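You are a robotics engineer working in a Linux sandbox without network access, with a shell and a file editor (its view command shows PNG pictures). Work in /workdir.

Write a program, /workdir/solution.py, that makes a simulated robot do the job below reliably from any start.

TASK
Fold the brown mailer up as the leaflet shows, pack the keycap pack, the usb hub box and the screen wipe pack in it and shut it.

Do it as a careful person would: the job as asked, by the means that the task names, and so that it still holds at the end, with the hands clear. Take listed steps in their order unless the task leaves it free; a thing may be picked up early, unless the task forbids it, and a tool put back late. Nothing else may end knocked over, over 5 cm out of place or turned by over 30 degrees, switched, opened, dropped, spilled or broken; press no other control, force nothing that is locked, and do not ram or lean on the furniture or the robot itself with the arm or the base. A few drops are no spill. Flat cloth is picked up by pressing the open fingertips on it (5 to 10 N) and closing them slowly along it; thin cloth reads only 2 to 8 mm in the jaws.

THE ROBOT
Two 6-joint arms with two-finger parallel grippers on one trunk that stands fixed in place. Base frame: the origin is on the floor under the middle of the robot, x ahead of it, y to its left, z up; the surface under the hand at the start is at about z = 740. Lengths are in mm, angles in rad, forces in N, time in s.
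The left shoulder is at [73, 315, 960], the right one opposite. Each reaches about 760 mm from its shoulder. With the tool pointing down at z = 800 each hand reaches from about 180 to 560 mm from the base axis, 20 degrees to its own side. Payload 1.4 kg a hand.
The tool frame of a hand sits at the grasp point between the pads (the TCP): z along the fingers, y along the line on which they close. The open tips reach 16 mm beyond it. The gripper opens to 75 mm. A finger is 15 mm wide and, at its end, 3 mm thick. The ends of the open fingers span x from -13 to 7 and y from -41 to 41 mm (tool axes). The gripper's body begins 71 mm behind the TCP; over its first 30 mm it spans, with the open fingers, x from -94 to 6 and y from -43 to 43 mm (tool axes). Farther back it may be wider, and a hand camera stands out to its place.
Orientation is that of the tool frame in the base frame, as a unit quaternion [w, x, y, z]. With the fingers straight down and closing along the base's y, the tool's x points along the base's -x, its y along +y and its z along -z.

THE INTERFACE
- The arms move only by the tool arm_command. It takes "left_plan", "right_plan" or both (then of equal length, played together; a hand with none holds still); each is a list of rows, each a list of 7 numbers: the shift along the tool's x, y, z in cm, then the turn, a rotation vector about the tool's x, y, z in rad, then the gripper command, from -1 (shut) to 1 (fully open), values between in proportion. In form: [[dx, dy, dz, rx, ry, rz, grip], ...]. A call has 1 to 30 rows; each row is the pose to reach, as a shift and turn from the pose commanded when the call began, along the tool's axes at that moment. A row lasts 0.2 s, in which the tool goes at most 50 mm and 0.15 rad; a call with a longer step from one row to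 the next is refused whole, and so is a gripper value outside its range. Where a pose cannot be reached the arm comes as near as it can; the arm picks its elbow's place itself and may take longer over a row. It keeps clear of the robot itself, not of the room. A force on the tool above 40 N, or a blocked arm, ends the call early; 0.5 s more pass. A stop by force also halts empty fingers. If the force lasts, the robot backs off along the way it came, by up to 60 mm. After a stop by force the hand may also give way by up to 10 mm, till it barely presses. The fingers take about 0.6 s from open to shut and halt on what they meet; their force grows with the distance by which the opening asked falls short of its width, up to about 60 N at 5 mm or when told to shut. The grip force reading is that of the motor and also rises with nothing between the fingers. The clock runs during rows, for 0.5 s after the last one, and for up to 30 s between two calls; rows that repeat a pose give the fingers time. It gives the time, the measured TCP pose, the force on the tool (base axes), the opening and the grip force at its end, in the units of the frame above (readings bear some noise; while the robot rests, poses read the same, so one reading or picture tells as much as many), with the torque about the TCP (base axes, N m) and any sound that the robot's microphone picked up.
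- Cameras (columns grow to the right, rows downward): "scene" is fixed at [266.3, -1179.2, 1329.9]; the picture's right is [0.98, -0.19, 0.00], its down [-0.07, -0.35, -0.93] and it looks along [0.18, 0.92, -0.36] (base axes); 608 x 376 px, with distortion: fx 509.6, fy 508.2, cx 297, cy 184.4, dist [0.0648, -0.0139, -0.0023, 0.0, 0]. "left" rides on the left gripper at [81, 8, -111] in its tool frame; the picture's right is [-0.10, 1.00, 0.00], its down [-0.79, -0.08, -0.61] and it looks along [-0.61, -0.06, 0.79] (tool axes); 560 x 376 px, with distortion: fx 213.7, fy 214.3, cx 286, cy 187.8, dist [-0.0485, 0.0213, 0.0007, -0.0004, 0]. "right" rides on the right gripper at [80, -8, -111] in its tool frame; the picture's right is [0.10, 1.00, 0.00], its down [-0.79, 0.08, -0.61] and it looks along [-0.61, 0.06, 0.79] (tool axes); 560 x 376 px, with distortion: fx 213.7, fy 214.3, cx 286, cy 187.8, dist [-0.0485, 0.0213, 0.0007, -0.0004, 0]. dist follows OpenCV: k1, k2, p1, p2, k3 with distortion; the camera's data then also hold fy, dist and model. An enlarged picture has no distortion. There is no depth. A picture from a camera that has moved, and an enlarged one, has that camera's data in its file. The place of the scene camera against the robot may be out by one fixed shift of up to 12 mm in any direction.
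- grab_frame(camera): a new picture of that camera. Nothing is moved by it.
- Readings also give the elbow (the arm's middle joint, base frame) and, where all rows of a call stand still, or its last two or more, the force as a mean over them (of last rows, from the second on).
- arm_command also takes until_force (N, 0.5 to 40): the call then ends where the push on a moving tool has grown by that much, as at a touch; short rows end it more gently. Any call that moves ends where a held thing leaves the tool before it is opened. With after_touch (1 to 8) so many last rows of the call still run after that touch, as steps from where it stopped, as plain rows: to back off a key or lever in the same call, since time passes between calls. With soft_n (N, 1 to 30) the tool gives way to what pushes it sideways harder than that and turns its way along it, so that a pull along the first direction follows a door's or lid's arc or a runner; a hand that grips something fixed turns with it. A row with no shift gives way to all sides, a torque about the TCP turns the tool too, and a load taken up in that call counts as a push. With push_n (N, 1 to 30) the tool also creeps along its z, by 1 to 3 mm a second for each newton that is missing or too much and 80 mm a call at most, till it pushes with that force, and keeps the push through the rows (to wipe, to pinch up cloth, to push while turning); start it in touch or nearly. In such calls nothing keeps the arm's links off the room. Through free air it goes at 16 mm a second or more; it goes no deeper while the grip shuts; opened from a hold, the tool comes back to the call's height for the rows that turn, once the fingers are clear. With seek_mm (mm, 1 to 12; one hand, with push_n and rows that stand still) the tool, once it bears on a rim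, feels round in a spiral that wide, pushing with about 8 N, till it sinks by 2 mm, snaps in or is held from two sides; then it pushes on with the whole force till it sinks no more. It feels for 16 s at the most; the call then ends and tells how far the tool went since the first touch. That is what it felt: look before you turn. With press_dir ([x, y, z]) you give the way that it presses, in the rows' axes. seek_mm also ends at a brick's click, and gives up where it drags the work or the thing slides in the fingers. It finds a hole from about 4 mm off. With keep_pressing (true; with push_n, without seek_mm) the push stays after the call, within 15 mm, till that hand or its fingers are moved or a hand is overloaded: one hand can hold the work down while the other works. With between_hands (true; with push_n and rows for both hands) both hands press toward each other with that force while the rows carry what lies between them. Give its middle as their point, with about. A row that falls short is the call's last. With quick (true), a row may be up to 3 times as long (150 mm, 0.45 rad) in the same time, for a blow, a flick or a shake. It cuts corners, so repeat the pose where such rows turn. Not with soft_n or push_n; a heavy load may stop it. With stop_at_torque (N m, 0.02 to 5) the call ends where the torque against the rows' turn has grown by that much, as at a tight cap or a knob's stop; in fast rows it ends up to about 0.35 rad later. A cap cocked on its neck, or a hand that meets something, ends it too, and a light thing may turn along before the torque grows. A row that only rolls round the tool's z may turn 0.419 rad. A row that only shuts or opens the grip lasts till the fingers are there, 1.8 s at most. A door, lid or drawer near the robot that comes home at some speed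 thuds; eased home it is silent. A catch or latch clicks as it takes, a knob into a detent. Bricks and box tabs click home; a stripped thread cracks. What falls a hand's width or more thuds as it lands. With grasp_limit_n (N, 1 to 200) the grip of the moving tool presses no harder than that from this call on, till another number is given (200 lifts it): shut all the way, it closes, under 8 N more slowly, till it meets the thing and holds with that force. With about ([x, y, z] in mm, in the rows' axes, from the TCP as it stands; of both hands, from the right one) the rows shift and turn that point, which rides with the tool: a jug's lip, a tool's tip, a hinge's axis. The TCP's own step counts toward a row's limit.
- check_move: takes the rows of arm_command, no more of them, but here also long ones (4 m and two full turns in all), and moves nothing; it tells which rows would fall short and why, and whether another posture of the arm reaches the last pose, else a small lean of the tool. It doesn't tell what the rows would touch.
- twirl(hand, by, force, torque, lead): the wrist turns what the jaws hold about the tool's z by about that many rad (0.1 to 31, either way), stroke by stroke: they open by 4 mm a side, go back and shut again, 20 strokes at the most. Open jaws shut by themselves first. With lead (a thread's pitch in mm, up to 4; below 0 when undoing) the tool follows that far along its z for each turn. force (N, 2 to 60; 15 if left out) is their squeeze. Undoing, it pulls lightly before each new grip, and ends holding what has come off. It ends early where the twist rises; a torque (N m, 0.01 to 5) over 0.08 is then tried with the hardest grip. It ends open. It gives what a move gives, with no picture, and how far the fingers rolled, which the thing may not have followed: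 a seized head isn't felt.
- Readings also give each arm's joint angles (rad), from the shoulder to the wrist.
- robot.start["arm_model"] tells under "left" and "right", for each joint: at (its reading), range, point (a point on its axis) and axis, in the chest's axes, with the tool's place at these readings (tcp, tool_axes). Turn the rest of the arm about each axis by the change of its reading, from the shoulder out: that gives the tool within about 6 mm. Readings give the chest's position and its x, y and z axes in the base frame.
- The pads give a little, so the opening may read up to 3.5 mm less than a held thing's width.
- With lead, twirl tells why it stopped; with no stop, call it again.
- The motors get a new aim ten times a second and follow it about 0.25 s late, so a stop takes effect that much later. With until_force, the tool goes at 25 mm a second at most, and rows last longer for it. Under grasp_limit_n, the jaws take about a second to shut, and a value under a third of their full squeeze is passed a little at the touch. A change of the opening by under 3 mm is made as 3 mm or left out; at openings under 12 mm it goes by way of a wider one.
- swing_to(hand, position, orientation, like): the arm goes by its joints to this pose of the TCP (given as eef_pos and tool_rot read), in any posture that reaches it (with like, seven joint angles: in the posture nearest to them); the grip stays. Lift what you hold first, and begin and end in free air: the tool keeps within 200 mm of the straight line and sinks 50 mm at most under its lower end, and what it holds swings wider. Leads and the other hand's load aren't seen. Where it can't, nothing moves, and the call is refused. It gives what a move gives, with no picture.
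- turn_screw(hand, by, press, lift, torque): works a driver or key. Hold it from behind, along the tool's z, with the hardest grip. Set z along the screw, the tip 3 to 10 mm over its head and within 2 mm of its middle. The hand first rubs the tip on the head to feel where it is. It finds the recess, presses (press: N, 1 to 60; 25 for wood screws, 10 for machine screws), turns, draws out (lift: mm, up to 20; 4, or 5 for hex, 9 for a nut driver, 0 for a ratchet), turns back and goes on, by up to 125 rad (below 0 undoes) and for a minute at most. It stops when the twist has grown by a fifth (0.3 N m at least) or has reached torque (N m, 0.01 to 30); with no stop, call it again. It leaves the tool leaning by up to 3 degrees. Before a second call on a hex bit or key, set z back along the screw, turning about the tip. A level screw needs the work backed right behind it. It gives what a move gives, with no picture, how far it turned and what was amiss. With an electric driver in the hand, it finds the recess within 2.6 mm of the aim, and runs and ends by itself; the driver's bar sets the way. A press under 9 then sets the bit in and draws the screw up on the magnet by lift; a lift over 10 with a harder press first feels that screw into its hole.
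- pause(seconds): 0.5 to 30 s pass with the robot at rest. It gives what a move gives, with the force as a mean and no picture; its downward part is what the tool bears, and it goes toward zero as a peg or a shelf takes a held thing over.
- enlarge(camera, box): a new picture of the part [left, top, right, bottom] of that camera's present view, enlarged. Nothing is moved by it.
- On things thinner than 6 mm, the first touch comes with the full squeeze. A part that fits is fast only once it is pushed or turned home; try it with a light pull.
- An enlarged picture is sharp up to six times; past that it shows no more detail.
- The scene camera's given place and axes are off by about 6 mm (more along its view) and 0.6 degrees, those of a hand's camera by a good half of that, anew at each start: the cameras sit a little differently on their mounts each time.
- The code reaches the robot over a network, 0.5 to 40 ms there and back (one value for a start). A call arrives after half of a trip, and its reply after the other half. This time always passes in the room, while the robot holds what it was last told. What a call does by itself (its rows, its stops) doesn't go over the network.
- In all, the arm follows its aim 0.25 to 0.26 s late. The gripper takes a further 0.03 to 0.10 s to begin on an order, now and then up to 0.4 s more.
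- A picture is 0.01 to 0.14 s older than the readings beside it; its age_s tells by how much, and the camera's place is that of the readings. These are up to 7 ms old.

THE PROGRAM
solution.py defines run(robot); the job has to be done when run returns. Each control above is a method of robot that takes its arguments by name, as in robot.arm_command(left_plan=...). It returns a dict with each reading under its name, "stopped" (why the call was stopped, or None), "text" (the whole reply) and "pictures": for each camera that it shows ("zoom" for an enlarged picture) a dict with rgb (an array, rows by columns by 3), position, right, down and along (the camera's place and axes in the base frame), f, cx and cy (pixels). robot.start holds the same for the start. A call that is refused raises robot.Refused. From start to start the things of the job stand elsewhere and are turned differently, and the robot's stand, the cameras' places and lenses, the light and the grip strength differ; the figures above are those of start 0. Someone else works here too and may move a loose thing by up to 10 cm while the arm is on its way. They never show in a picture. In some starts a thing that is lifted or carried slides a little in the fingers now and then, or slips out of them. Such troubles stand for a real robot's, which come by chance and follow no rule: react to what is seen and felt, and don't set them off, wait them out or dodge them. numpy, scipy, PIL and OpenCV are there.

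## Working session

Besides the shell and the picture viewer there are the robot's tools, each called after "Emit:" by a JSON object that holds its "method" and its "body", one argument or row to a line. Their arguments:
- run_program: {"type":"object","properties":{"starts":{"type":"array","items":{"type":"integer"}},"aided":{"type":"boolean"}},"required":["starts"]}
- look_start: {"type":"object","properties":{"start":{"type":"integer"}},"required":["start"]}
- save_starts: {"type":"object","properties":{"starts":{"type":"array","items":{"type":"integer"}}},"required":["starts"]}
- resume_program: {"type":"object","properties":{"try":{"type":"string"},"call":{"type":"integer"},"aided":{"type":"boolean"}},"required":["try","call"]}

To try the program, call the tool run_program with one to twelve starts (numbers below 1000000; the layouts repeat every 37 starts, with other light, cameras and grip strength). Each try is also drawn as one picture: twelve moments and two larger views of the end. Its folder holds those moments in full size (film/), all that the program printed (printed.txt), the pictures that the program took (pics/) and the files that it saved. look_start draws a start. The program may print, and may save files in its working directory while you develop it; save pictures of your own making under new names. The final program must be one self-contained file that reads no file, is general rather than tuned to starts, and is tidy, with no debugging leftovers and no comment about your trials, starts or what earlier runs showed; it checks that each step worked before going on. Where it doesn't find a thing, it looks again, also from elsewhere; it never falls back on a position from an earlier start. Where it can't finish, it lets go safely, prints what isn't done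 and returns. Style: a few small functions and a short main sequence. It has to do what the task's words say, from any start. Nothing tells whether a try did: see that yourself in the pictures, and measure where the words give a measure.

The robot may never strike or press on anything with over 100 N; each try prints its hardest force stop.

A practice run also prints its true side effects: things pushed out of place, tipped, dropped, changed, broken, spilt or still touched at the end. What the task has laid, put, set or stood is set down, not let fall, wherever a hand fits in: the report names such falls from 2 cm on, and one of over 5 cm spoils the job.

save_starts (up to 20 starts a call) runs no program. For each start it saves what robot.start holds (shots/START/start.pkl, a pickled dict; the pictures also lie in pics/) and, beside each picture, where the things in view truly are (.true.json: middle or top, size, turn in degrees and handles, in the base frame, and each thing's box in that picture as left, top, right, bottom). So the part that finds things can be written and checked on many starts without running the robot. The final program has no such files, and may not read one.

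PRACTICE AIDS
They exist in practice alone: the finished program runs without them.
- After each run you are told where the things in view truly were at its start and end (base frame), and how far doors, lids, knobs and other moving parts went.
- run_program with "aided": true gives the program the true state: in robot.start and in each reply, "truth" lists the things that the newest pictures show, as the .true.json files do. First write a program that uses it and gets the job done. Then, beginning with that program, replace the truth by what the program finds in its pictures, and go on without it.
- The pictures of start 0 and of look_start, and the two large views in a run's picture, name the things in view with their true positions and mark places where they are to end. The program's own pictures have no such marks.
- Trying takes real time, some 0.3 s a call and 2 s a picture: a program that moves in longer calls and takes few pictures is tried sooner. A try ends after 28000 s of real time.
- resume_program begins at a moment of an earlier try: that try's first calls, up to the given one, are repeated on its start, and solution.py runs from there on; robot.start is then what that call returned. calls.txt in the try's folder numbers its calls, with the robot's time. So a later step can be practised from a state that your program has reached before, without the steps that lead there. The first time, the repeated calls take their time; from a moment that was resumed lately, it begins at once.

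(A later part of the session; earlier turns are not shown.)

```bash
cd /workdir && cat src/steps.py
```

```text
# ------------------------------------------------------------------ folding

SPRING_BACK = .58  # the share of its deepest fold that a crease keeps, about
EARS = ("back ear", 1), ("front ear", -1)
DWELL = 12  # seconds for which a fold is held so that it sets
# v, z, roll, opening and push of the inner finger as it takes a side wall over and down
RAISE_PATH = (120, 100, 32, 75, -1, 0), (80, 104, 30, 75, -1, -.5)
ROLL_PATH = ((53, 90, 30, 75, -1, -1.5), (42, 70, 22, 66, 0, -2),
             (46, 45, 8, 54, 1, -1.5), (50, 25, 3, 48, 1, 0), (58, 15, 0, 40, 0, 0), (70, 15, 0, 27, 0, 0), (80, 16, 0, 16, 0, 0))
# angles of the lid and of its tuck flap, and the push on the flap and along it, as the lid comes down
SHUT_PATH = ((5, 90, 3.3, 0, 40), (16, 93, 3.3, .5), (27, 96, 3.3, .8), (38, 102, 3.3, 1.4), (49, 108, 3.3, 1.9),
             (57, 109, 3.3, 1.9), (63, 109, 3, 1.9), (69, 106, 2.5, 1.9))


def overfold(hand, crease, fold, least, first, most, place=LOOKOUT):
    """Folds a crease farther and farther past its place till it springs back to no less than `least`."""
    folds, top, hand.job.unsure = hand.job.mailer.folds, first, [crease]
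    for _ in range(4):
        if folds[crease] >= least:
            return
        fold(top)
        folds[crease] = SPRING_BACK * top
        hand.look(crease, place=place)
        if folds[crease] < .4 * top:
            break
        top = min(most, top * (least + 3) / folds[crease])
    if folds[crease] < least - 4:
        raise Trouble(f"the {crease} crease stays at {folds[crease]:.0f} degrees")


def at_back(hand, angle, bend=1.0, inward=1.0, out=0):
    """The open fingers astride the lid's wing, the far one behind it, as the back wall stands at this angle."""
    def by_angle(*values):
        return np.interp(angle, (10, 40, 80, 100, 125, 155), values)
    lean, along = by_angle(-2, 8, 20, 15, 5, 5), angle + 4 * bend
    slope, overlap = max(lean, angle + 7 * bend - 90), min(16, 70 * sin(min(hand.job.mailer.folds["back"], 90)) - 4)
    edge = folded(("wing", LEFT), (216.3 + out, 100 + .37 * out, 0), 4 * bend, 7 * bend, angle)
    edge += overlap * np.array([sin(slope), 0, -cos(slope)])
    point = edge + (folded("lid", (152, 79, -2), 7, angle) - edge) * by_angle(0, 0, 0, 0, 1, 1)
    inward, onward = by_angle(5, 3, 1.5, 1.5, 1, 0) * inward, by_angle(1.5, 1.5, 1.2, 1.2, 1.8, 4.5) * bend
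    du, dz = arc_push(along, inward, onward)
    return hand.at(point, (by_angle(62, 65, 85, 95, 107, 107), by_angle(36, 36, 42, 48, 56, 56), -lean), 70,
                   (du, -inward * by_angle(.37, .2, 0, 0, 0, 0), dz), 1)


def arc_push(angle, inward, onward):
    """Level and upward part of a push toward the hinge of a panel at this angle and around it."""
    return -inward * cos(angle) - onward * sin(angle), onward * cos(angle) - inward * sin(angle)


def pry(hand, at_edge, inward, onward, top):
    """Lifts a flat panel by a finger pad pressed on its edge, and holds it up so that it then stays off the table."""
    hand.travel(at_edge(0, 0, 0, 10).but((0, 0, 25)))
    hand.go(at_edge(0, 0, 0, 8), at_edge(0, 0, -3, 8), step=5)
    hand.trim[2] = (hand.tip() - hand.aim.tip)[2]
    hand.go(at_edge(0, 0, -.5, 8), at_edge(0, 2, -1, 0), *[at_edge(0, 4, -1, 0)] * 2, step=5)
    way = unit(hand.aim.push * (1, 1, 0))
    hand.trim += way * np.clip((hand.tip() - hand.aim.tip) @ way, 0, 8)
    hand.go(*[at_edge(0, *push, 0) for push in ((1.5, -4), (1.5, -4), (inward, -4), (inward, -2), (inward, 0))])
    hand.go(*[at_edge(angle, inward, onward * min(1, angle / 12), 0) for angle in np.linspace(2, top, 8)], step=4)
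    hand.job.wait(8)
    hand.go(at_edge(.75 * top, inward, onward, 0), at_edge(.55 * top, inward / 2, 0, 0), at_edge(.5 * top, 0, 0, 0),
            at_edge(.5 * top, 0, 0, 18), step=5)


def lift_back(hand):
    def at_edge(angle, inward, onward, out, pitch=None):
        bend = min(.65 * angle, 10)
        edge = folded(("wing", LEFT), (216.3 + out, 100 + .37 * out, 0), .6 * bend, bend, angle) + (0, 0, 3)
        du, dz = arc_push(angle + bend / 2, inward, onward)
        return hand.at(edge, (66, pitch or least_pitch, 5, min(angle + bend, 32)), 66, (du, -.37 * inward, dz), 1)
    least_pitch = next((pitch for pitch in (26, 30, 34) if hand.reaches(at_edge(0, 0, 0, 10, pitch).but((0, 0, 25)))), 38)
    pry(hand, at_edge, 5, 1.2, 42)
    hand.job.mailer.folds["back"] = 18
    hand.look("back")


def push_back(hand, top):
    """Takes the lid's wing between the open fingers and pushes the back wall up to this angle."""
    rest = hand.job.mailer.folds["back"]
    hand.travel(at_back(hand, .88 * rest, 0, 0, 30).but((0, 0, 40 * cos(rest))))
    hand.go(at_back(hand, .88 * rest, 0, 0, 20), at_back(hand, .88 * rest, 0, 0), *[at_back(hand, rest, 0)] * 2,
            *[at_back(hand, angle) for angle in np.linspace(rest + 10, top, 10)], step=9)


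def fold_back(hand, top):
    push_back(hand, top)
    hand.follow(*[at_back(hand, top)] * 3, most=10)
    hand.job.wait(DWELL)
    hand.trim[:] = 0
    hand.go(*[at_back(hand, angle) for angle in np.linspace(top, .72 * top, 6)], at_back(hand, .6 * top, .3, 0),
            at_back(hand, .5 * top, 0, 0, 5), at_back(hand, .5 * top, 0, 0, 40), step=10)


def raise_back(job):
    """Raises the back wall half way, so that the lid is clear of the table."""
    hand, folds = job.hand(LEFT), job.mailer.folds
    place_mailer(job, job.first_site)
    with hand.other.holding((-5, 35, 6), (90, 28, -12), (2, 0, -20)):
        if folds["back"] < 5:
            lift_back(hand)
        if folds["back"] < 5:
            raise Trouble("the lid did not come off the table")
        overfold(hand, "back", lambda top: fold_back(hand, top), 33, 72, 74)


def stand_back(job):
    hand = job.hand(LEFT)
    place_mailer(job, np.minimum(job.site, (job.mailer.place[0], 0, 0)))
    with hand.other.holding((0, 178, 6), (90, 35, 0), (0, 0, -20), 70, 70):
        overfold(hand, "back", lambda top: fold_back(hand, top), 82, 149, 153)


def at_front(hand, angle, inward, onward, out, overlap):
    """The open fingers astride the front wall's edge, the near one `overlap` behind it."""
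    lean = np.interp(angle, (100, 140), (-10, -18))
    slope, (du, dz) = max(lean, angle - 90), arc_push(angle, inward, onward)
    point = folded("front", (-119 - out, 42, 0), angle) - overlap * np.array([sin(slope), 0, cos(slope)])
    return hand.at(point, (90, np.interp(angle, (20, 90), (25, 38)), lean), 36, (-du, 0, dz), -1)


def tip_up(hand):
    """Lifts the blank by its upright lid while the front wall is held flat, which bends that wall's crease."""
    def on_wing(rise, pull=0.0):
        return hand.at((113 * cos(rise) - 48, 96, 120 + 113 * sin(rise)), (90, 45, 0), 0, (0, 0, pull))
    push_back(hand, 80)
    hand.go(*[on_wing(9)] * 4, *[on_wing(rise, 3) for rise in range(12, 65, 4)], step=9)
    hand.job.wait(8)
    hand.go(on_wing(45, 2), on_wing(35, 1), on_wing(25))
    hand.go(*[at_back(hand, angle, bend, 0, out).but(hand.job.mailer.axes @ (-8, 0, 38))
              for angle, bend, out in ((80, .5, 0), (65, 0, 0), (60, 0, 5), (60, 0, 45))])
    hand.job.mailer.folds.update(front=20, back=42)


def fold_front(hand, top):
    def at_wall(angle, inward=1, onward=1.0, out=0):
        return at_front(hand, angle, inward * np.interp(angle, (20, 60, 100), (7, 2, 0)),
                        onward * np.interp(angle, (20, 125, 150), (4, 3.5, 7)), out, min(12, 62 * sin(rest) - 3))
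    rest = hand.job.mailer.folds["front"]
    hand.travel(at_front(hand, rest, 0, 0, 16, 0).but((0, 0, 15)))
    hand.go(at_wall(rest, 0, 0, 10), at_wall(rest, 0, 0), at_wall(rest, 1, 0), at_wall(rest, 1, .25), step=5)
    hand.go(*[at_wall(angle) for angle in np.linspace(rest + 10, top, 12)], step=4)
    hand.job.wait(DWELL)
    hand.go(*[at_wall(angle, 0, .25) for angle in np.linspace(top, .6 * top, 6)],
            at_wall(.48 * top, 0, 0, 2), at_wall(.5 * top, 0, 0, 35), step=6)


def stand_front(job):
    hand, folds = job.hand(RIGHT), job.mailer.folds
    place_mailer(job, np.array([max(365, job.table_edge + 100), 0, 0]))
    if folds["front"] < 12:
        with hand.holding((-71, 15, 6), (90, 22, -7), (0, 0, -22)):
            tip_up(hand.other)
        hand.look("front", "back")
    if folds["front"] < 12:
        raise Trouble("the front wall did not come off the table")
    with hand.other.holding((22, 25, 6), (75, 30, 22), (-5, 0, -22)):
        overfold(hand, "front", lambda top: fold_front(hand, top), 79, 141, 144)


def holding_front(hand):
    hand.look()
    return hand.holding((-56.5, 52, 43), (90, 35, 0), (0, 0, -18), 44, aside=-58 * cos(hand.job.mailer.folds["front"]))


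def holding_side(hand):
    return hand.holding((-10, 91.5, 70), (0, 20, 33), (0, 0, -14))


def fold_ear(hand, name, end):
    """Sweeps an ear inward with the shut fingers; `end` is 1 at the back and -1 at the front."""
    def at_ear(angle, reach=37, z=None):
        point = (end * (57.5 - reach * sin(angle) + 5 * cos(angle)), 90 + reach * cos(angle) + 5 * sin(angle),
                 z or np.interp(angle, (50, 110), (25, 33)))
        return hand.at(point, (11, np.interp(angle, (10, 100), (10, 50)), 41) if end > 0 else (90, 50, 0))
    hand.travel(at_ear(50, 75, 100), *[at_ear(angle, 75, 45) for angle in (50, 10, -35)])
    hand.follow(*map(at_ear, np.linspace(-35, 151 + 7 * end, 12)))
    hand.check_free()
    hand.job.wait(DWELL)
    hand.go(*map(at_ear, (125, 105, 85, 60)), at_ear(50, 75, 50), at_ear(50, 75, 100), step=10)
    hand.job.mailer.folds[name, hand.side] = 85


def fold_ears(job, side):
    hand, folds = job.hand(side), job.mailer.folds
    job.unsure = [(name, side) for name, _ in EARS]
    with holding_front(hand.other):
        for name, end in EARS:
            if folds[name, side] < 45:
                fold_ear(hand, name, end)
        hand.look(*job.unsure)
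        if min(map(folds.get, job.unsure)) < 45:
            raise Trouble("an ear still sticks out")


def lean_lid(hand):
    """Pinches the lid, stands the back wall upright and leans the lid back, so that the side walls pass its wings."""
    def at_lid(lid, back, width=0, v=84, pull=0.0):
        return hand.at(folded("lid", (148, v, 1.5), lid, back), (90, 62, 0, lid + back - 90), width, (-pull, 0, 0))
    rest = [hand.job.mailer.folds[name] for name in ("lid", "back")]
    hand.travel(at_lid(*rest, 40, 175).but((-30, 0, 40)), at_lid(*rest, 40, 155))
    hand.follow(at_lid(*rest, 40, 135), at_lid(*rest, 40), step=10)
    hand.go(*[at_lid(*rest)] * 3)
    hand.follow(at_lid(rest[0], 92, pull=1), at_lid(-10, 92, pull=2.5), at_lid(-27, 92, pull=3), step=4, most=8)
    hand.job.wait(4)
    hand.go(at_lid(-18, 92, pull=2), at_lid(-9, 92, pull=.5), *[at_lid(-9, 90, 30)] * 3, at_lid(-9, 90, 30, 160))
    hand.look("back", "lid")


def tip_sideways(hand):
    """Rolls the box by its front wall onto the far side wall, which bends that wall's crease."""
    def rolled(angle):
        turn = rotation(np.radians(angle) * hand.side * hand.job.mailer.axes[:, 0])
        return Aim(hinge + turn @ (hold.tip - hinge) + (0, hand.side * angle, 0), turn @ hold.axes, 0, (0, 0, -1))
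    hold, hinge = hand.aim, hand.job.mailer.world((0, -93.3 * hand.side, 0))
    hand.other.rest()
    hand.go(*map(rolled, np.linspace(0, 47, 11)))
    hand.job.wait(8)
    hand.go(*map(rolled, np.linspace(47, 4, 10)))
    hand.follow(rolled(2), rolled(0), most=5)
    hand.go(rolled(0).toward(hold, .4), hold)


def raise_side(hand):
    """Gets the shut fingers under the side wall's edge and lifts it half way."""
    def edge(angle):
        return folded(("inner", LEFT), (-5, 224.5, 0), folds["inner", hand.side], folds["top", hand.side], angle)

    def under_edge(angle, inward=1, onward=1, out=0):
        point = edge(angle) + (0, 3 + out, 0) - min(18, edge(rest)[2] - 5) * np.array([0, cos(63), sin(63)])
        return hand.at(point, (0, 35, 38), 0, (0, *arc_push(angle, inward, onward)))
    folds = hand.job.mailer.folds
    rest = folds["outer", hand.side]
    if edge(rest)[2] < 15:
        raise Trouble("the side wall did not come off the table")
    hand.travel(under_edge(rest + 10, 0, 0, 30).but((0, 0, 20)))
    hand.follow(under_edge(rest, 0, 0, 20), under_edge(rest, 0, 0, 5), under_edge(rest, 0, 0), most=8)
    hand.go(*[under_edge(angle) for angle in np.linspace(rest, 45, 3)], step=5)
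    hand.trim[:] = 0


def roll_side(hand):
    """Rolls the side wall up, over the ears and down into the box."""
    def aims(*path):
        return [hand.at((np.interp(z, (25, 88), (11, 2)), v, z), (0, 43, roll), width, (0, *push), -1)
                for v, z, roll, width, *push in path]
    folds = hand.job.mailer.folds
    if folds["top", hand.side] + folds["inner", hand.side] < 40:
        raise_side(hand)
    else:
        hand.travel(*aims((170, 110, 32, 75, 0, 0)))
    for path in (RAISE_PATH, ROLL_PATH):
        hand.go(*aims(*path), step=5)
        hand.check_free()


def latch_side(hand):
    """Presses on the double wall with the palm while the fingers close it, so that its tabs drop into their slots."""
    def astride(z, width, force=0):
        return hand.at((16, 89.8 - max(0, width - 10) / 4, z), (0, 44, 0), width).but(push=(0, 0, -force), up=63)

    def press(width):
        hand.go(*[astride(22, 15)] * 3, *[astride(15, 15, force) for force in range(0, 17, 2)], step=4)
        hand.go(*[astride(15, width, force) for force in (16, 16, 16, 16, 16, 11, 5, 0, 0)])
    for _ in range(4):
        if not hand.clicked:
            press(8)
    if not hand.clicked:
        raise Trouble("the tabs did not click")
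    press(15)
    hand.go(astride(24, 30), astride(40, 30), astride(85, 30).but((-14, 0, 0)), astride(100, 30).but((-14, 40 * hand.side, 0)))


def fold_side(job, side):
    hand, folds = job.hand(side), job.mailer.folds
    job.unsure = [(name, side) for name in ("outer", "top", "inner")]
    if hand.clicked:
        return folds.update(dict.fromkeys(job.unsure, 90))
    with holding_front(hand.other):
        for ears in ([], EARS):
            if folds["outer", side] < 10:
                for ear in ears:
                    fold_ear(hand, *ear)
                tip_sideways(hand.other)
                hand.look(("outer", side))
        if folds["back"] < 83 or folds["back"] + folds["lid"] > 92:
            lean_lid(hand)
        roll_side(hand)
        folds.update({(name, side): 90 for name in ("outer", "top", "inner", "front ear", "back ear")}, front=90, back=89)
        latch_side(hand)


def fold_tuck(job):
    """Pinches the tuck flap from the side and rolls it over, which also leans the lid back."""
    def at_flap(angle, lid, width=0, v=58):
        return hand.at(folded("tuck", (247.5, v, 1.5), angle, lid, 89), (90, 65, 0, angle + lid - 1), width)

    def fold(top):
        rest, lid, end = folds["tuck"], folds["lid"], max(60, .57 * top)
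        hand.travel(at_flap(rest, lid, 40, 150).but((-50, 0, 20)), at_flap(rest, lid, 40, 110))
        hand.follow(at_flap(rest, lid, 40, 90), at_flap(rest, lid, 40), step=10)
        hand.go(*[at_flap(rest, lid)] * 3,
                *[at_flap(angle, min(lid, (angle - 30) / (top - 30) * (74 - top))) for angle in np.linspace(rest, top, 12)])
        job.wait(5)
        hand.go(*[at_flap(*each) for each in np.linspace((top, 74 - top), (end, -18), 5)],
                *[at_flap(end, -18, 30)] * 2, at_flap(end, -18, 30, 130))
    hand, folds = job.hand(LEFT), job.mailer.folds
    with holding_front(hand.other):
        overfold(hand, "tuck", fold, *((57, 115, 130) if folds["wing", LEFT] < 30 else (46, 78, 80)))


def fold_wing(job, side):
    """Sweeps a wing of the lid inward and squeezes it against the lid."""
    def at_wing(angle, push=0.0, reach=43):
        point = folded(("wing", LEFT), (161.6, 82.3 + reach, -2.5), angle, folds["lid"] + 2 * push * cos(angle), 90)
        return hand.at(point, (88, 60, 0, folds["lid"] - 2), 50, (-push * cos(angle), -push * sin(angle), 0), -1)

    def squeeze(gap, behind=0, v=48):
        return hand.at(folded("lid", (159, v, -behind), folds["lid"], 90), (88, 67, 0, folds["lid"] - 2), gap, finger=1)

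    def fold(top):
        rest = folds["wing", side]
        hand.travel(at_wing(60, 0, 110), at_wing(rest - 20, 0, 80))
        hand.follow(at_wing(rest - 25), *[at_wing(angle, min(3, (angle - rest) / 5)) for angle in np.linspace(rest + 5, 125, 7)],
                    most=15)
        hand.trim[:] = 0
        hand.go(squeeze(35), squeeze(25), *[squeeze(12)] * 2, step=6)
        job.wait(.5 + (top - 150) / 2)
        hand.go(squeeze(20, 0, 53), squeeze(28, 0, 60), squeeze(36, 2, 66), squeeze(44, 4, 72), squeeze(52, 6, 78),
                squeeze(62, 8, 86), *[squeeze(75, 10, 95)] * 2, squeeze(75, 10, 150))
        hand.check_free()
    hand, folds = job.hand(side), job.mailer.folds
    with holding_front(hand.other):
        overfold(hand, ("wing", side), fold, 80, 150, 180, FRONT_LOOKOUT)


def fold_flaps(job):
    folds = job.mailer.folds
    if folds["tuck"] < 42:
        fold_tuck(job)
    for side in (LEFT, RIGHT):
        if folds["wing", side] < 76:
            fold_wing(job, side)


# ------------------------------------------------------ packing and shutting

PACKING_WAYS = (-38, -38, 3), (19, 6, 9), (56, 46, 11)


def put_in(job, pack, first, last, hover):
    """Lowers the pack into the box `first` to the left of its middle, and slides it up to its neighbour, to `last`."""
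    def at_place(v, above, back=0):
        aim = hand.at((4, v * hand.side, CARD + GRIP_HEIGHT + hover + above), (0, min(pitch, 36), -.27 * v * hand.side))
        return aim.but(-back * aim.axes[:, 2])
    for tries_left in (2, 1, 0):
        if any(is_packed(pack, job.mailer, view) for view in job.look()):
            return
        if not tries_left:
            raise Trouble(f"the {pack.name} does not stay in the box")
        hand, pitch = take(job, pack, PACKING_PITCHES)
        with holding_side(hand.other):
            hand.go(hand.aim.but((0, 0, 40)), step=10)
            hand.trim[:] = 0
            hand.go(*[hand.at(point, (0, min(pitch, 36), 0)) for point in ((-20, 210, 100), (-48, 145, 105))],
                    at_place(first, 22, 85), at_place(first, 22, 45), step=16)
            hand.follow(at_place(first, 12, 20), at_place(first, 10), most=8)
            hand.follow(at_place(first, 0), at_place(last, 0), step=3, most=10, repeats=2)
            release(hand, 6)
            hand.go(*[at_place(last, *each).but(width=hand.aim.width) for each in ((10, 10), (10, 110))])


def lower_lid(hand):
    """Pulls the lid down by its tuck flap, which is kept bent so that it goes in behind the front wall."""
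    def at_flap(lid, tuck, inward=0.0, along=0.0, reach=38, off=0):
        tilt = max(0, lid - 25)
        point = folded("tuck", (229.5 + reach, 15, -off), tuck, lid, 91) + (0, 0, 3.5 * cos(tilt))
        push = (-inward * cos(lid + tuck) - along * cos(lid), 0, -inward * sin(lid + tuck) - along * sin(lid))
        return hand.at(point, (90, 30, 0, tilt), 46, push, -1)

    def on_lid(lid, tilt, force):
        return hand.at(folded("lid", (195.6, 15, 0), lid, 91) + (0, 0, 3.5), (90, 30, 0, tilt), 50, (0, 0, -force), 1)
    rest = np.array([hand.job.mailer.folds[name] for name in ("lid", "tuck")])
    hand.travel(hand.at((0, 170, 225), (90, 30, 0), 46), at_flap(*rest, off=25))
    hand.follow(at_flap(*rest, reach=42, off=5), at_flap(*rest, 1, 0, 42), at_flap(*rest + (8, 15), 3, -.8, 41),
                *[at_flap(*each) for each in SHUT_PATH if each[0] > rest[0] + 8], most=10)
    hand.trim[:] = 0
    hand.go(on_lid(70, 35, 2), on_lid(78, 15, 3), on_lid(87, -3, 3), step=4)
    hand.go(hand.aim.but((0, 0, 25)), step=6)


def shut(job):
    hand, folds, job.unsure = job.hand(LEFT), job.mailer.folds, ["lid", "tuck"]
    job.look("tuck")
    if folds["lid"] < 10:
        fold_flaps(job)
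    with holding_side(hand.other):
        if folds["lid"] < 60:
            lower_lid(hand)
        press = hand.at((-30, 15, 69), (90, 30, 0), 20)
        hand.go(press.but((0, 0, 30)), press, press.but(push=(0, 0, -5)), step=6)
        job.wait(DWELL)
        hand.go(press, press.but((0, 0, 40)), step=4)
    folds.update(lid=90, tuck=90)
    job.look("lid", place=LOW_LOOKOUT)
    if folds["lid"] < 85:
        raise Trouble("the lid stands open")


# ------------------------------------------------------------------ the job

def let_go(job):
    """Eases off and draws the hands out, the one that holds the mailer last; a pack is put back where it lay."""
    for hand in sorted(job.arms, key=lambda hand: hand is job.holder):
        pack, hand.load = hand.load, None
        hand.restart(hand.sent, hand.aim.width)
        carries, width = pack and hand.width > pack.size[1] - 6, min(75, hand.width + 20)
        aim = hand.aim.but(width=0 if carries else width)
        backs = [aim.but((0, 0, 70 - back) - back * aim.axes[:, 2]) for back in (55, 35, 15, 0) if hand is not job.holder]
        back = next(filter(hand.reaches, backs), aim.but((0, 0, 50)))
        with suppress(Trouble):
            if aim.tip[2] < TABLE + 190:
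                hand.go(*[hand.aim] * 3, *[aim] * 3, back, hand.above(back, max(0, TABLE + 170 - back.tip[2])))
            if carries:
                hand.go(hand.grasp.but((0, 0, 100), 0), hand.grasp.but(width=0), *[hand.grasp] * 3, hand.above(hand.grasp, 120))
            hand.go(hand.aim, grasp_limit_n=200)
        p, R = chain(hand.side, hand.sent)[:2]
        with suppress(job.robot.Refused):
            job.take(job.robot.swing_to(hand=hand.name, position=p.tolist(),
                                        orientation=np.roll(Rotation.from_matrix(R).as_quat(), 1).tolist()))
        hand.restart(hand.sent, hand.aim.width)
    job.holder = None


def attempt(job, step, *arguments):
    """Does a step; where it goes wrong, lets go, looks and begins it again."""
    for tries_left in (3, 2, 1, 0):
        try:
            if tries_left < 3 and step is not survey:
                job.look(*job.unsure)
            return step(job, *arguments)
        except (Trouble, job.robot.Refused):
            let_go(job)
            if not tries_left:
                raise


def steps(job):
    return [("find the things", survey),
            *[("set the packs aside", make_room, pack) for pack in job.packs],
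            ("raise the lid", raise_back),
            ("stand the front wall up", stand_front),
            ("stand the back wall up", stand_back),
            *[("fold the ears in", fold_ears, side) for side in (LEFT, RIGHT)],
            *[("roll the side walls in", fold_side, side) for side in (RIGHT, LEFT)],
            ("fold the lid's flaps", fold_flaps),
            *[(f"pack the {pack.name}", put_in, pack, *way) for pack, way in zip(job.packs, PACKING_WAYS)],
            ("shut the lid", shut)]
```

```bash
cd /workdir && cat src/job.py src/model.py
```

```text
# ------------------------------------------------------- hands and eyes

LOOKOUT = (-30, 150, 200), (75, 35, 0)
FRONT_LOOKOUT = (-75, 70, 190), (20, 35, 0)
LOW_LOOKOUT = (-20, 180, 130), (85, 50, 0)
REST = (20, 300, 180), (0, 15, 0)
BENCH = Thing(360, 0, 0)  # where both hands reach best


class Hand(Arm):
    """An arm with its camera, led in the frame of the mailer."""

    def __init__(self, job, side, reading):
        super().__init__(side, reading)
        self.job, self.mounts = job, []

    @property
    def other(self):
        return self.job.hand(-self.side)

    def at(self, point, angles, width=0, push=(0, 0, 0), finger=0, frame=None):
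        """An aim with v counted toward the hand's own side; `finger` puts one fingertip at the point."""
        frame, own = frame or self.job.mailer, np.array([1, self.side, 1])
        axes = frame.axes @ attitude(self.side, *angles)
        return Aim(frame.world(own * point) - finger * self.side * width / 2 * axes[:, 1], axes, width,
                   frame.axes @ (own * push))

    def above(self, aim, height):
        """An aim that high over the given one, drawn in as far as is needed to reach it."""
        easy = self.at(*REST, aim.width, frame=BENCH)
        return next(filter(self.reaches, (aim.but((0, 0, height)).toward(easy, k / 10) for k in range(10))), easy)

    def go(self, *aims, step=8, **options):
        self.job.go({self: aims}, step, **options)

    def travel(self, *aims):
        self.job.travel({self: aims})

    def follow(self, *aims, **options):
        self.job.follow({self: aims}, **options)

    def check_free(self):
        if np.linalg.norm(self.tip() - self.aim.tip) > 22:
            raise Trouble(f"the {self.name} hand is held back")

    def rest(self):
        self.travel(self.at(*REST, frame=BENCH))

    def look(self, *creases, place=LOOKOUT):
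        self.job.look(*creases, hands=[self], place=place)

    def view(self):
        self.job.wait(1)
        picture = self.job.robot.grab_frame(camera=self.name)["pictures"][self.name]
        if self.width > 70 and len(self.mounts) < 3:
            self.mounts.append(fit_mount(picture, *chain(self.side, self.q)[:2], self.width))
        view, mount, (p, R) = View(picture), np.median(self.mounts, 0), self.pose()
        view.eye, view.axes = p + R @ mount[:3], R @ rotation(mount[3:])
        return view

    def calibrate(self):
        """Learns how the hand differs from its readings, from how the flat blank appears to it."""
        view, blank, scale = self.view(), self.job.mailer, np.repeat([1, .01], 3)
        centre = blank.world((50, 0, 0))
        faces = [face - centre for face in blank.faces()]
        fit = Fit([view], "brown", lambda x: [centre - x[:3] + face @ rotation(x[3:] * scale[3:]) for face in faces],
                  np.zeros(6), np.repeat([40, 10], 3))
        fit.refine((4, 4, 3, 3, 2, 2, 1, 1, 1))
        if fit.agreement() > .85:
            self.learn(fit.x * scale, fit.covariance * np.outer(scale, scale), centre)

    @contextmanager
    def holding(self, point, angles, push, opening=0, width=0, aside=0):
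        """Holds the mailer down while the other hand, which first looks where it then stands, works on it."""
        hold, self.job.holder = self.at(point, angles, width, push), self
        near = hold.but(aside * self.job.mailer.axes[:, 0], opening)
        self.travel(near.but((0, 0, 50)))
        self.follow(near.but((0, 0, 25)), near.but((0, 0, 8)), step=10, most=5)
        self.go(near, *[hold.but()] * 4)
        if opening > width:
            if self.width < 1:
                raise Trouble("the fingers missed the wall")
            self.job.mailer.put(*self.job.site)
            hold = self.at(point, angles, width, push)
            self.go(hold.but(), step=4)
        self.go(*[hold.but(push=(0, 0, push[2] * share)) for share in (.4, 1)], hold)
        if opening > width:
            self.trim[0] += np.clip(np.degrees(self.side * self.pose()[1][2, 1]) - 1.5, -6, 6)
            self.go(hold)
        if not self.other.load:
            self.other.look()
        if max(np.linalg.norm(self.at(point, angles).tip - hold.tip), hold.tip[2] - self.tip()[2]) > 15:
            raise Trouble("the mailer moved")
        yield
        self.go(*[hold.but()] * 2, *[hold.but(width=opening)] * 3, hold.but((0, 0, 50), opening), step=10)
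        self.job.holder = None


class Job(Body):
    """The hands, and the things as they were last seen."""

    def __init__(self, robot):
        super().__init__(robot, [Hand(self, side, robot.start) for side in (LEFT, RIGHT)])
        self.mailer, self.unsure, self.holder = Mailer(), [], None
        self.packs = [Pack("screen wipe pack", "blue", 75, 50, 16), Pack("usb hub box", "green", 90, 40, 18),
                      Pack("keycap pack", "yellow", 70, 45, 18)]

    def hand(self, side):
        return self.arms[int(side < 0)]

    def search(self, *things):
        """Finds the things anywhere on the table, looking from one place after another."""
        for place in (((-90, 280, 220), (10, 15, 0)), ((-60, 160, 220), (50, 15, 0)), ((-80, 430, 220), (-10, 5, 0)),
                      ((30, 300, 200), (0, 25, 0))):
            self.travel({hand: [hand.at(*place, 75, frame=BENCH)] for hand in self.arms})
            views = [hand.view() for hand in self.arms]
            things = [thing for thing in things if not locate(thing, views)]
            if things:
                views = [View(self.robot.grab_frame(camera="scene")["pictures"]["scene"])]
                things = [thing for thing in things if not locate(thing, views)]
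            if not things:
                return
        raise Trouble(f"the {things[0].name} is not to be seen")

    def look(self, *creases, hands=(), place=LOOKOUT):
        """Looks at the mailer and at these creases of it; gives the views."""
        frame = Thing(*np.clip(self.mailer.place, (290, -40, -8), (420, 130, 12)))
        ways = {hand: [hand.at(*place, frame=frame)] for hand in hands or self.arms}
        if any(np.linalg.norm(hand.aim.tip - aim.tip) > 25 for hand, (aim,) in ways.items()):
            self.travel(ways)
        views = [hand.view() for hand in ways]
        fit_mailer(self.mailer, views, creases)
        return views


# ------------------------------------------------------------ making room

def survey(job):
    """Finds the things, and lets each hand learn on the flat blank where it truly is."""
    job.search(job.mailer)
    for place in (((-20, 190, 200), (45, 15, 0)), ((20, 230, 130), (90, 25, 0)), ((-70, 130, 130), (0, 20, 15)),
                  ((30, 150, 110), (110, 10, -10)), LOOKOUT):
        job.travel({hand: [hand.at(*place, 75, frame=BENCH)] for hand in job.arms})
        for hand in job.arms:
            hand.calibrate()
    views = job.look()
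    x, y, turn = job.mailer.place
    job.table_edge, job.table_middle = table_edge(views, min(x - 60, 370)), y
    job.site = np.array([max(390, job.table_edge + 68), 0, 0])
    job.first_site = np.clip((np.vstack(job.mailer.faces())[:, 0].max() - 290, y, turn),
                             (max(280, job.table_edge + 58), 0, 0), (max(360, job.table_edge + 58), 130, 20))
    job.search(*job.packs)


def slide(job, thing, goal, presses):
    """Slides a thing to a place under the fingertips; `presses` gives each hand's point on it and its axes."""
    def aim(point, axes, share, lift=0, force=0, drag=0.0):
        way = thing.moved(goal).world(point) - thing.world(point)
        return Aim(thing.moved(thing.place + (goal - thing.place) * share).world(point) + (0, 0, lift), axes, 0,
                   force * (drag * way / (np.linalg.norm(way) + 3) - (0, 0, 1)))

    def ways(*stages):
        return {hand: [aim(*press, *stage) for stage in stages] for hand, press in presses.items()}
    end = 1.15  # the fingertips slip a little
    job.travel(ways((0, 50)))
    job.follow(ways((0, 20), (0, 8)), step=12, most=5)
    job.go(ways((0,), (0, 0, 4), *[(0, 0, 7)] * 2, *[(share, 0, 7, .5) for share in (*np.linspace(0, 1, 6), end, end)]), 6)
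    job.go(ways((end, 0, 7), (end,), (end, 40)))
    thing.put(*goal)


def press_on_blank(hand, goal):
    """A point on the hand's side of the blank, and tool axes, that the hand reaches all the way to the goal."""
    mailer = hand.job.mailer
    for u, v, yaw, tilt in ((-20, 125, 80, 0), (-20, 125, 50, 10), (-40, 90, 50, 10), (30, 110, 85, 0), (40, 90, 90, -10),
                            (90, 110, 85, 0)):
        point, axes = (u, v * hand.side, 6), attitude(hand.side, yaw, 26, 0, tilt)
        if hand.reaches(*[Aim(mailer.moved(place).world(point) + (dx, 0, 30), axes)
                          for place in (mailer.place, goal) for dx in (-20, 20)]):
            return point, axes
    raise Trouble("the mailer is out of reach")


def place_mailer(job, goal):
    job.look()
    for slack in np.outer((1, 1, 1, 1.5, 2, 2), (14, 14, 5)):
        if (abs(goal - job.mailer.place) < slack).all():
            return
        slide(job, job.mailer, goal, {hand: press_on_blank(hand, goal) for hand in job.arms})
        job.look()
    raise Trouble("the mailer does not slide")


# ---------------------------------------------------------------- the packs

GRIP_HEIGHT = 10
PACKING_PITCHES = (33, 38, 27, 44)  # with which a hand gets in under the open lid


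def grasps(hand, pack, pitches=PACKING_PITCHES):
    """The pitches and turns at which the hand can take the pack, with its camera clear of the box; the best first."""
    found = []
    for pitch in pitches:
        for turn in pack.place[2] + np.array([0, 180]):
            aim = hand.at((0, 0, 7), (0, pitch, 0), frame=Thing(*pack.place[:2], turn))
            if hand.reaches(aim, aim.but((0, 0, 70))) and (abs(aim.camera()[1]) > 135 or pitches != PACKING_PITCHES):
                found.append((pitch, turn))
    return found


def inspect(hand, pack, aim):
    """Looks at the pack from an aim above it; tells whether it lies where it was thought to."""
    before = pack.place
    if np.linalg.norm(aim.camera() - hand.aim.camera()) > 90:
        hand.travel(hand.above(aim, 70))
    hand.travel(aim)
    if not locate(pack, [hand.view()]):
        hand.job.search(pack)
    pack.put(*pack.place[:2], before[2] + (pack.place[2] - before[2] + 90) % 180 - 90)
    return np.linalg.norm(pack.place - before) < 15


def draw_near(hand, pack):
    """Slides a pack that is too far off to be taken toward the hand's shoulder."""
    way = (pack.centre - chain(hand.side, hand.q)[2][0]) * (1, 1, 0)
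    for pitch in range(25, 60, 5):
        aim = Aim(pack.world((0, 0, 70)), rotation([0, 0, np.arctan2(way[1], way[0])]) @ attitude(hand.side, 0, pitch, 0))
        if hand.reaches(aim, aim.but(15 * unit(way) - (0, 0, 55))):
            break
    if inspect(hand, pack, aim):
        slide(hand.job, pack, pack.place - 90 * unit(way), {hand: ((0, 0, pack.size[2] + 3), aim.axes)})


def take(job, pack, pitches):
    """Grips the pack across its width; gives the hand and its pitch."""
    for _ in range(8):
        hand = job.hand(pack.place[1])
        if not grasps(hand, pack, pitches):
            draw_near(hand, pack)
            continue
        pitch, turn = grasps(hand, pack, pitches)[0]
        pack.put(*pack.place[:2], turn)
        if all(inspect(hand, pack, hand.at((0, 0, z), (0, pitch, 0), 75, frame=pack)) for z in (70, 32)):
            aim = hand.at((0, 0, GRIP_HEIGHT), (0, pitch, 0), 75, frame=pack)
            hand.follow(aim.but((0, 0, 15)), aim.but((0, 0, 5)), aim, most=6)
            hand.go(*[aim.but(width=0)] * 7, grasp_limit_n=15)
            job.wait(1.5)
            if abs(hand.width - pack.size[1] + 1) > 4:
                break
            hand.load, hand.grasp = pack, aim
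            return hand, pitch
    raise Trouble(f"the {pack.name} was not gripped")


def release(hand, play):
    pack, hand.load = hand.load, None
    if hand.width < pack.size[1] - 6:
        raise Trouble(f"the {pack.name} slipped")
    hand.go(*[hand.aim.but(width=pack.size[1] + play)] * 3, grasp_limit_n=200)


def is_clear(job, pack, margin):
    """Whether the pack lies clear of all that the mailer and the fingers sweep while it is slid and folded."""
    places = [*np.linspace(job.mailer.place, job.first_site, 5), *np.linspace(job.first_site, job.site, 5)]
    swept = [face for place in places for face in Mailer(*place).faces()]
    swept += [Thing(*job.first_site).world((275, 120, 0)), *Thing(*job.site).world([(0, 275, 0), (0, -275, 0)])]
    return np.linalg.norm(np.vstack(swept) - pack.centre, axis=1).min() > pack.size[0] / 2 + margin


def free_spots(job, hand, pack):
    """Places on the table, the nearest first, where the pack would be out of the way and easy to take."""
    spots = [pack.moved((x, y, np.degrees(np.arctan2(y - 300 * hand.side, x - 60)) - hand.side * slant))
             for x in np.arange(max(280, job.table_edge + 55), 560, 20) for y in hand.side * np.arange(260, 560, 20)
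             for slant in (10, 60) if abs(y - job.table_middle) < 500]
    for spot in sorted(spots, key=lambda spot: np.linalg.norm(spot.centre - pack.centre)):
        gap = min(np.linalg.norm(spot.centre - other.centre) for other in job.packs if other is not pack)
        if gap > 130 and is_clear(job, spot, 45) and len(grasps(hand, spot)) > 2:
            yield spot


def make_room(job, pack):
    """Sets the pack down elsewhere if it is in the way or lies badly for packing."""
    if is_clear(job, pack, 35) and len(grasps(job.hand(pack.place[1]), pack)) > 1:
        return
    hand, pitch = take(job, pack, (25, 33, 15, 42, 5, -5, -15, -25))
    lifted = hand.aim.but((0, 0, 30))
    for spot in free_spots(job, hand, pack):
        aim = hand.at((0, 0, GRIP_HEIGHT + 1), (0, pitch, 0), frame=spot)
        if hand.reaches(*[lifted.toward(aim, share) for share in np.linspace(.2, 1, 5)]):
            hand.go(lifted, aim.but((0, 0, 30)), step=14)
            hand.follow(aim.but((0, 0, 8)), aim)
            pack.put(*spot.place)
            break
    release(hand, 20)
    hand.travel(hand.above(hand.aim, 120))


# ------------------------------------------------------------- the mailer

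def mirrored(half):
    return half + [(u, -v) for u, v in half[::-1]]


def die_cut():
    """The blank's panels (u toward the lid, v to the left): parent, a point of the hinge, its axis, outline."""
    panels = {
        "base": (None, (0, 0), (1, 0), mirrored([(-56.5, 93.3), (56.5, 93.3)])),
        "front": ("base", (-56.5, 0), (0, 1),
                  mirrored([(-56.5, 90), (-119, 90), (-119, 11.5), (-111.2, 7.7), (-108, .1)])),
        "back": ("base", (56.5, 0), (0, -1), mirrored([(56.5, 90), (119.6, 90)])),
        "lid": ("back", (119.6, 0), (0, -1), mirrored([(119.6, 82.3), (229.5, 82.3)])),
        "tuck": ("lid", (229.5, 0), (0, -1),
                 mirrored([(229.5, 77.7), (265.7, 76.6), (275, 73.6), (282.2, 66.6), (285.8, 56.5)]))}
    sided = {
        "front ear": ("front", [(-116.7, 90), (-115.3, 117), (-101.2, 141.8), (-63, 141.8), (-59.5, 138), (-59.5, 90)]),
        "back ear": ("back", [(59.5, 90), (59.5, 138), (63, 141.8), (101.2, 141.8), (115.3, 117), (116.7, 90)]),
        "outer": ("base", [(-57.5, 93.3), (-57.5, 156.3), (57.5, 156.3), (57.5, 93.3)]),
        "top": ("outer", [(-53.8, 156.3), (-53.5, 163.2), (53.5, 163.2), (53.8, 156.3)]),
        "inner": ("top", [(-53.5, 163.2), (-50.5, 223.3), (-41, 223.4), (-39, 225.5), (-21, 225.5), (-19, 223.4),
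                          (19, 223.4), (21, 225.5), (39, 225.5), (41, 223.4), (50.5, 223.3), (53.5, 163.2)]),
        "wing": ("lid", [(123, 82.3), (127.9, 99.8), (136.2, 111.3), (152.2, 125.1), (168.9, 135.3),
                         (203.2, 135.3), (222.9, 82.3)])}
    for side in (LEFT, RIGHT):
        for name, (parent, outline) in sided.items():
            panels[name, side] = (parent if parent in panels else (parent, side), (0, side * outline[0][1]),
                                  (side, 0), [(u, side * v) for u, v in outline])
    return panels


PANELS = die_cut()


class Thing:
    """Something that stands on the table, with its own frame."""

    def __init__(self, x=0.0, y=0.0, turn=0.0):
        self.put(x, y, turn)

    def put(self, x, y, turn):
        self.place, self.centre, self.axes = np.array([x, y, turn], float), np.array([x, y, TABLE]), about_z(turn)

    def moved(self, place, **changes):
        thing = copy.copy(self)
        thing.put(*place)
        vars(thing).update(changes)
        return thing

    def world(self, point):
        return self.centre + np.asarray(point) @ self.axes.T

    def local(self, point):
        return (point - self.centre) @ self.axes


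class Pack(Thing):
    SIDES = np.array([np.roll([(end, -1, -1), (end, -1, 1), (end, 1, 1), (end, 1, -1)], k, 1)
                      for k in range(3) for end in (-1, 1)]) / 2

    def __init__(self, name, colour, *size):
        super().__init__()
        self.name, self.colour, self.size = name, colour, np.array(size, float)

    def faces(self):
        return self.world((self.SIDES + [0, 0, .5]) * self.size)


class Mailer(Thing):
    """The mailer, with the angle of each of its creases."""
    name, colour = "mailer", "brown"

    def __init__(self, *place):
        super().__init__(*place)
        self.folds = dict.fromkeys(PANELS, 0.0)

    def frames(self):
        """Turn and shift that take each panel's middle plane from the flat blank to the room."""
        frames = {None: (self.axes, self.centre + [0, 0, CARD / 2])}
        for name, (parent, point, axis, _) in PANELS.items():
            R, t = frames[parent]
            hinge, fold = np.array([*point, 0]), rotation(np.radians(self.folds[name]) * np.array([*axis, 0]))
            frames[name] = (R @ fold, t + R @ (hinge - fold @ hinge))
        return [np.array([frames[name][k] for name in PANELS]) for k in (0, 1)]

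    def faces(self):
        return [np.array(panel[3]) @ R[:, :2].T + t + R[:, 2] * off
                for panel, R, t in zip(PANELS.values(), *self.frames()) for off in (-CARD / 2, CARD / 2)]


def folded(panel, point, *angles):
    """Where a point of a panel comes to lie when the panel, its parent and so on are folded by these angles."""
    for angle in angles:
        panel, hinge, axis, _ = PANELS[panel]
        point = (*hinge, CARD / 2) + rotation(np.radians(angle) * np.array([*axis, 0])) @ np.subtract(point, (*hinge, CARD / 2))
    return point
```

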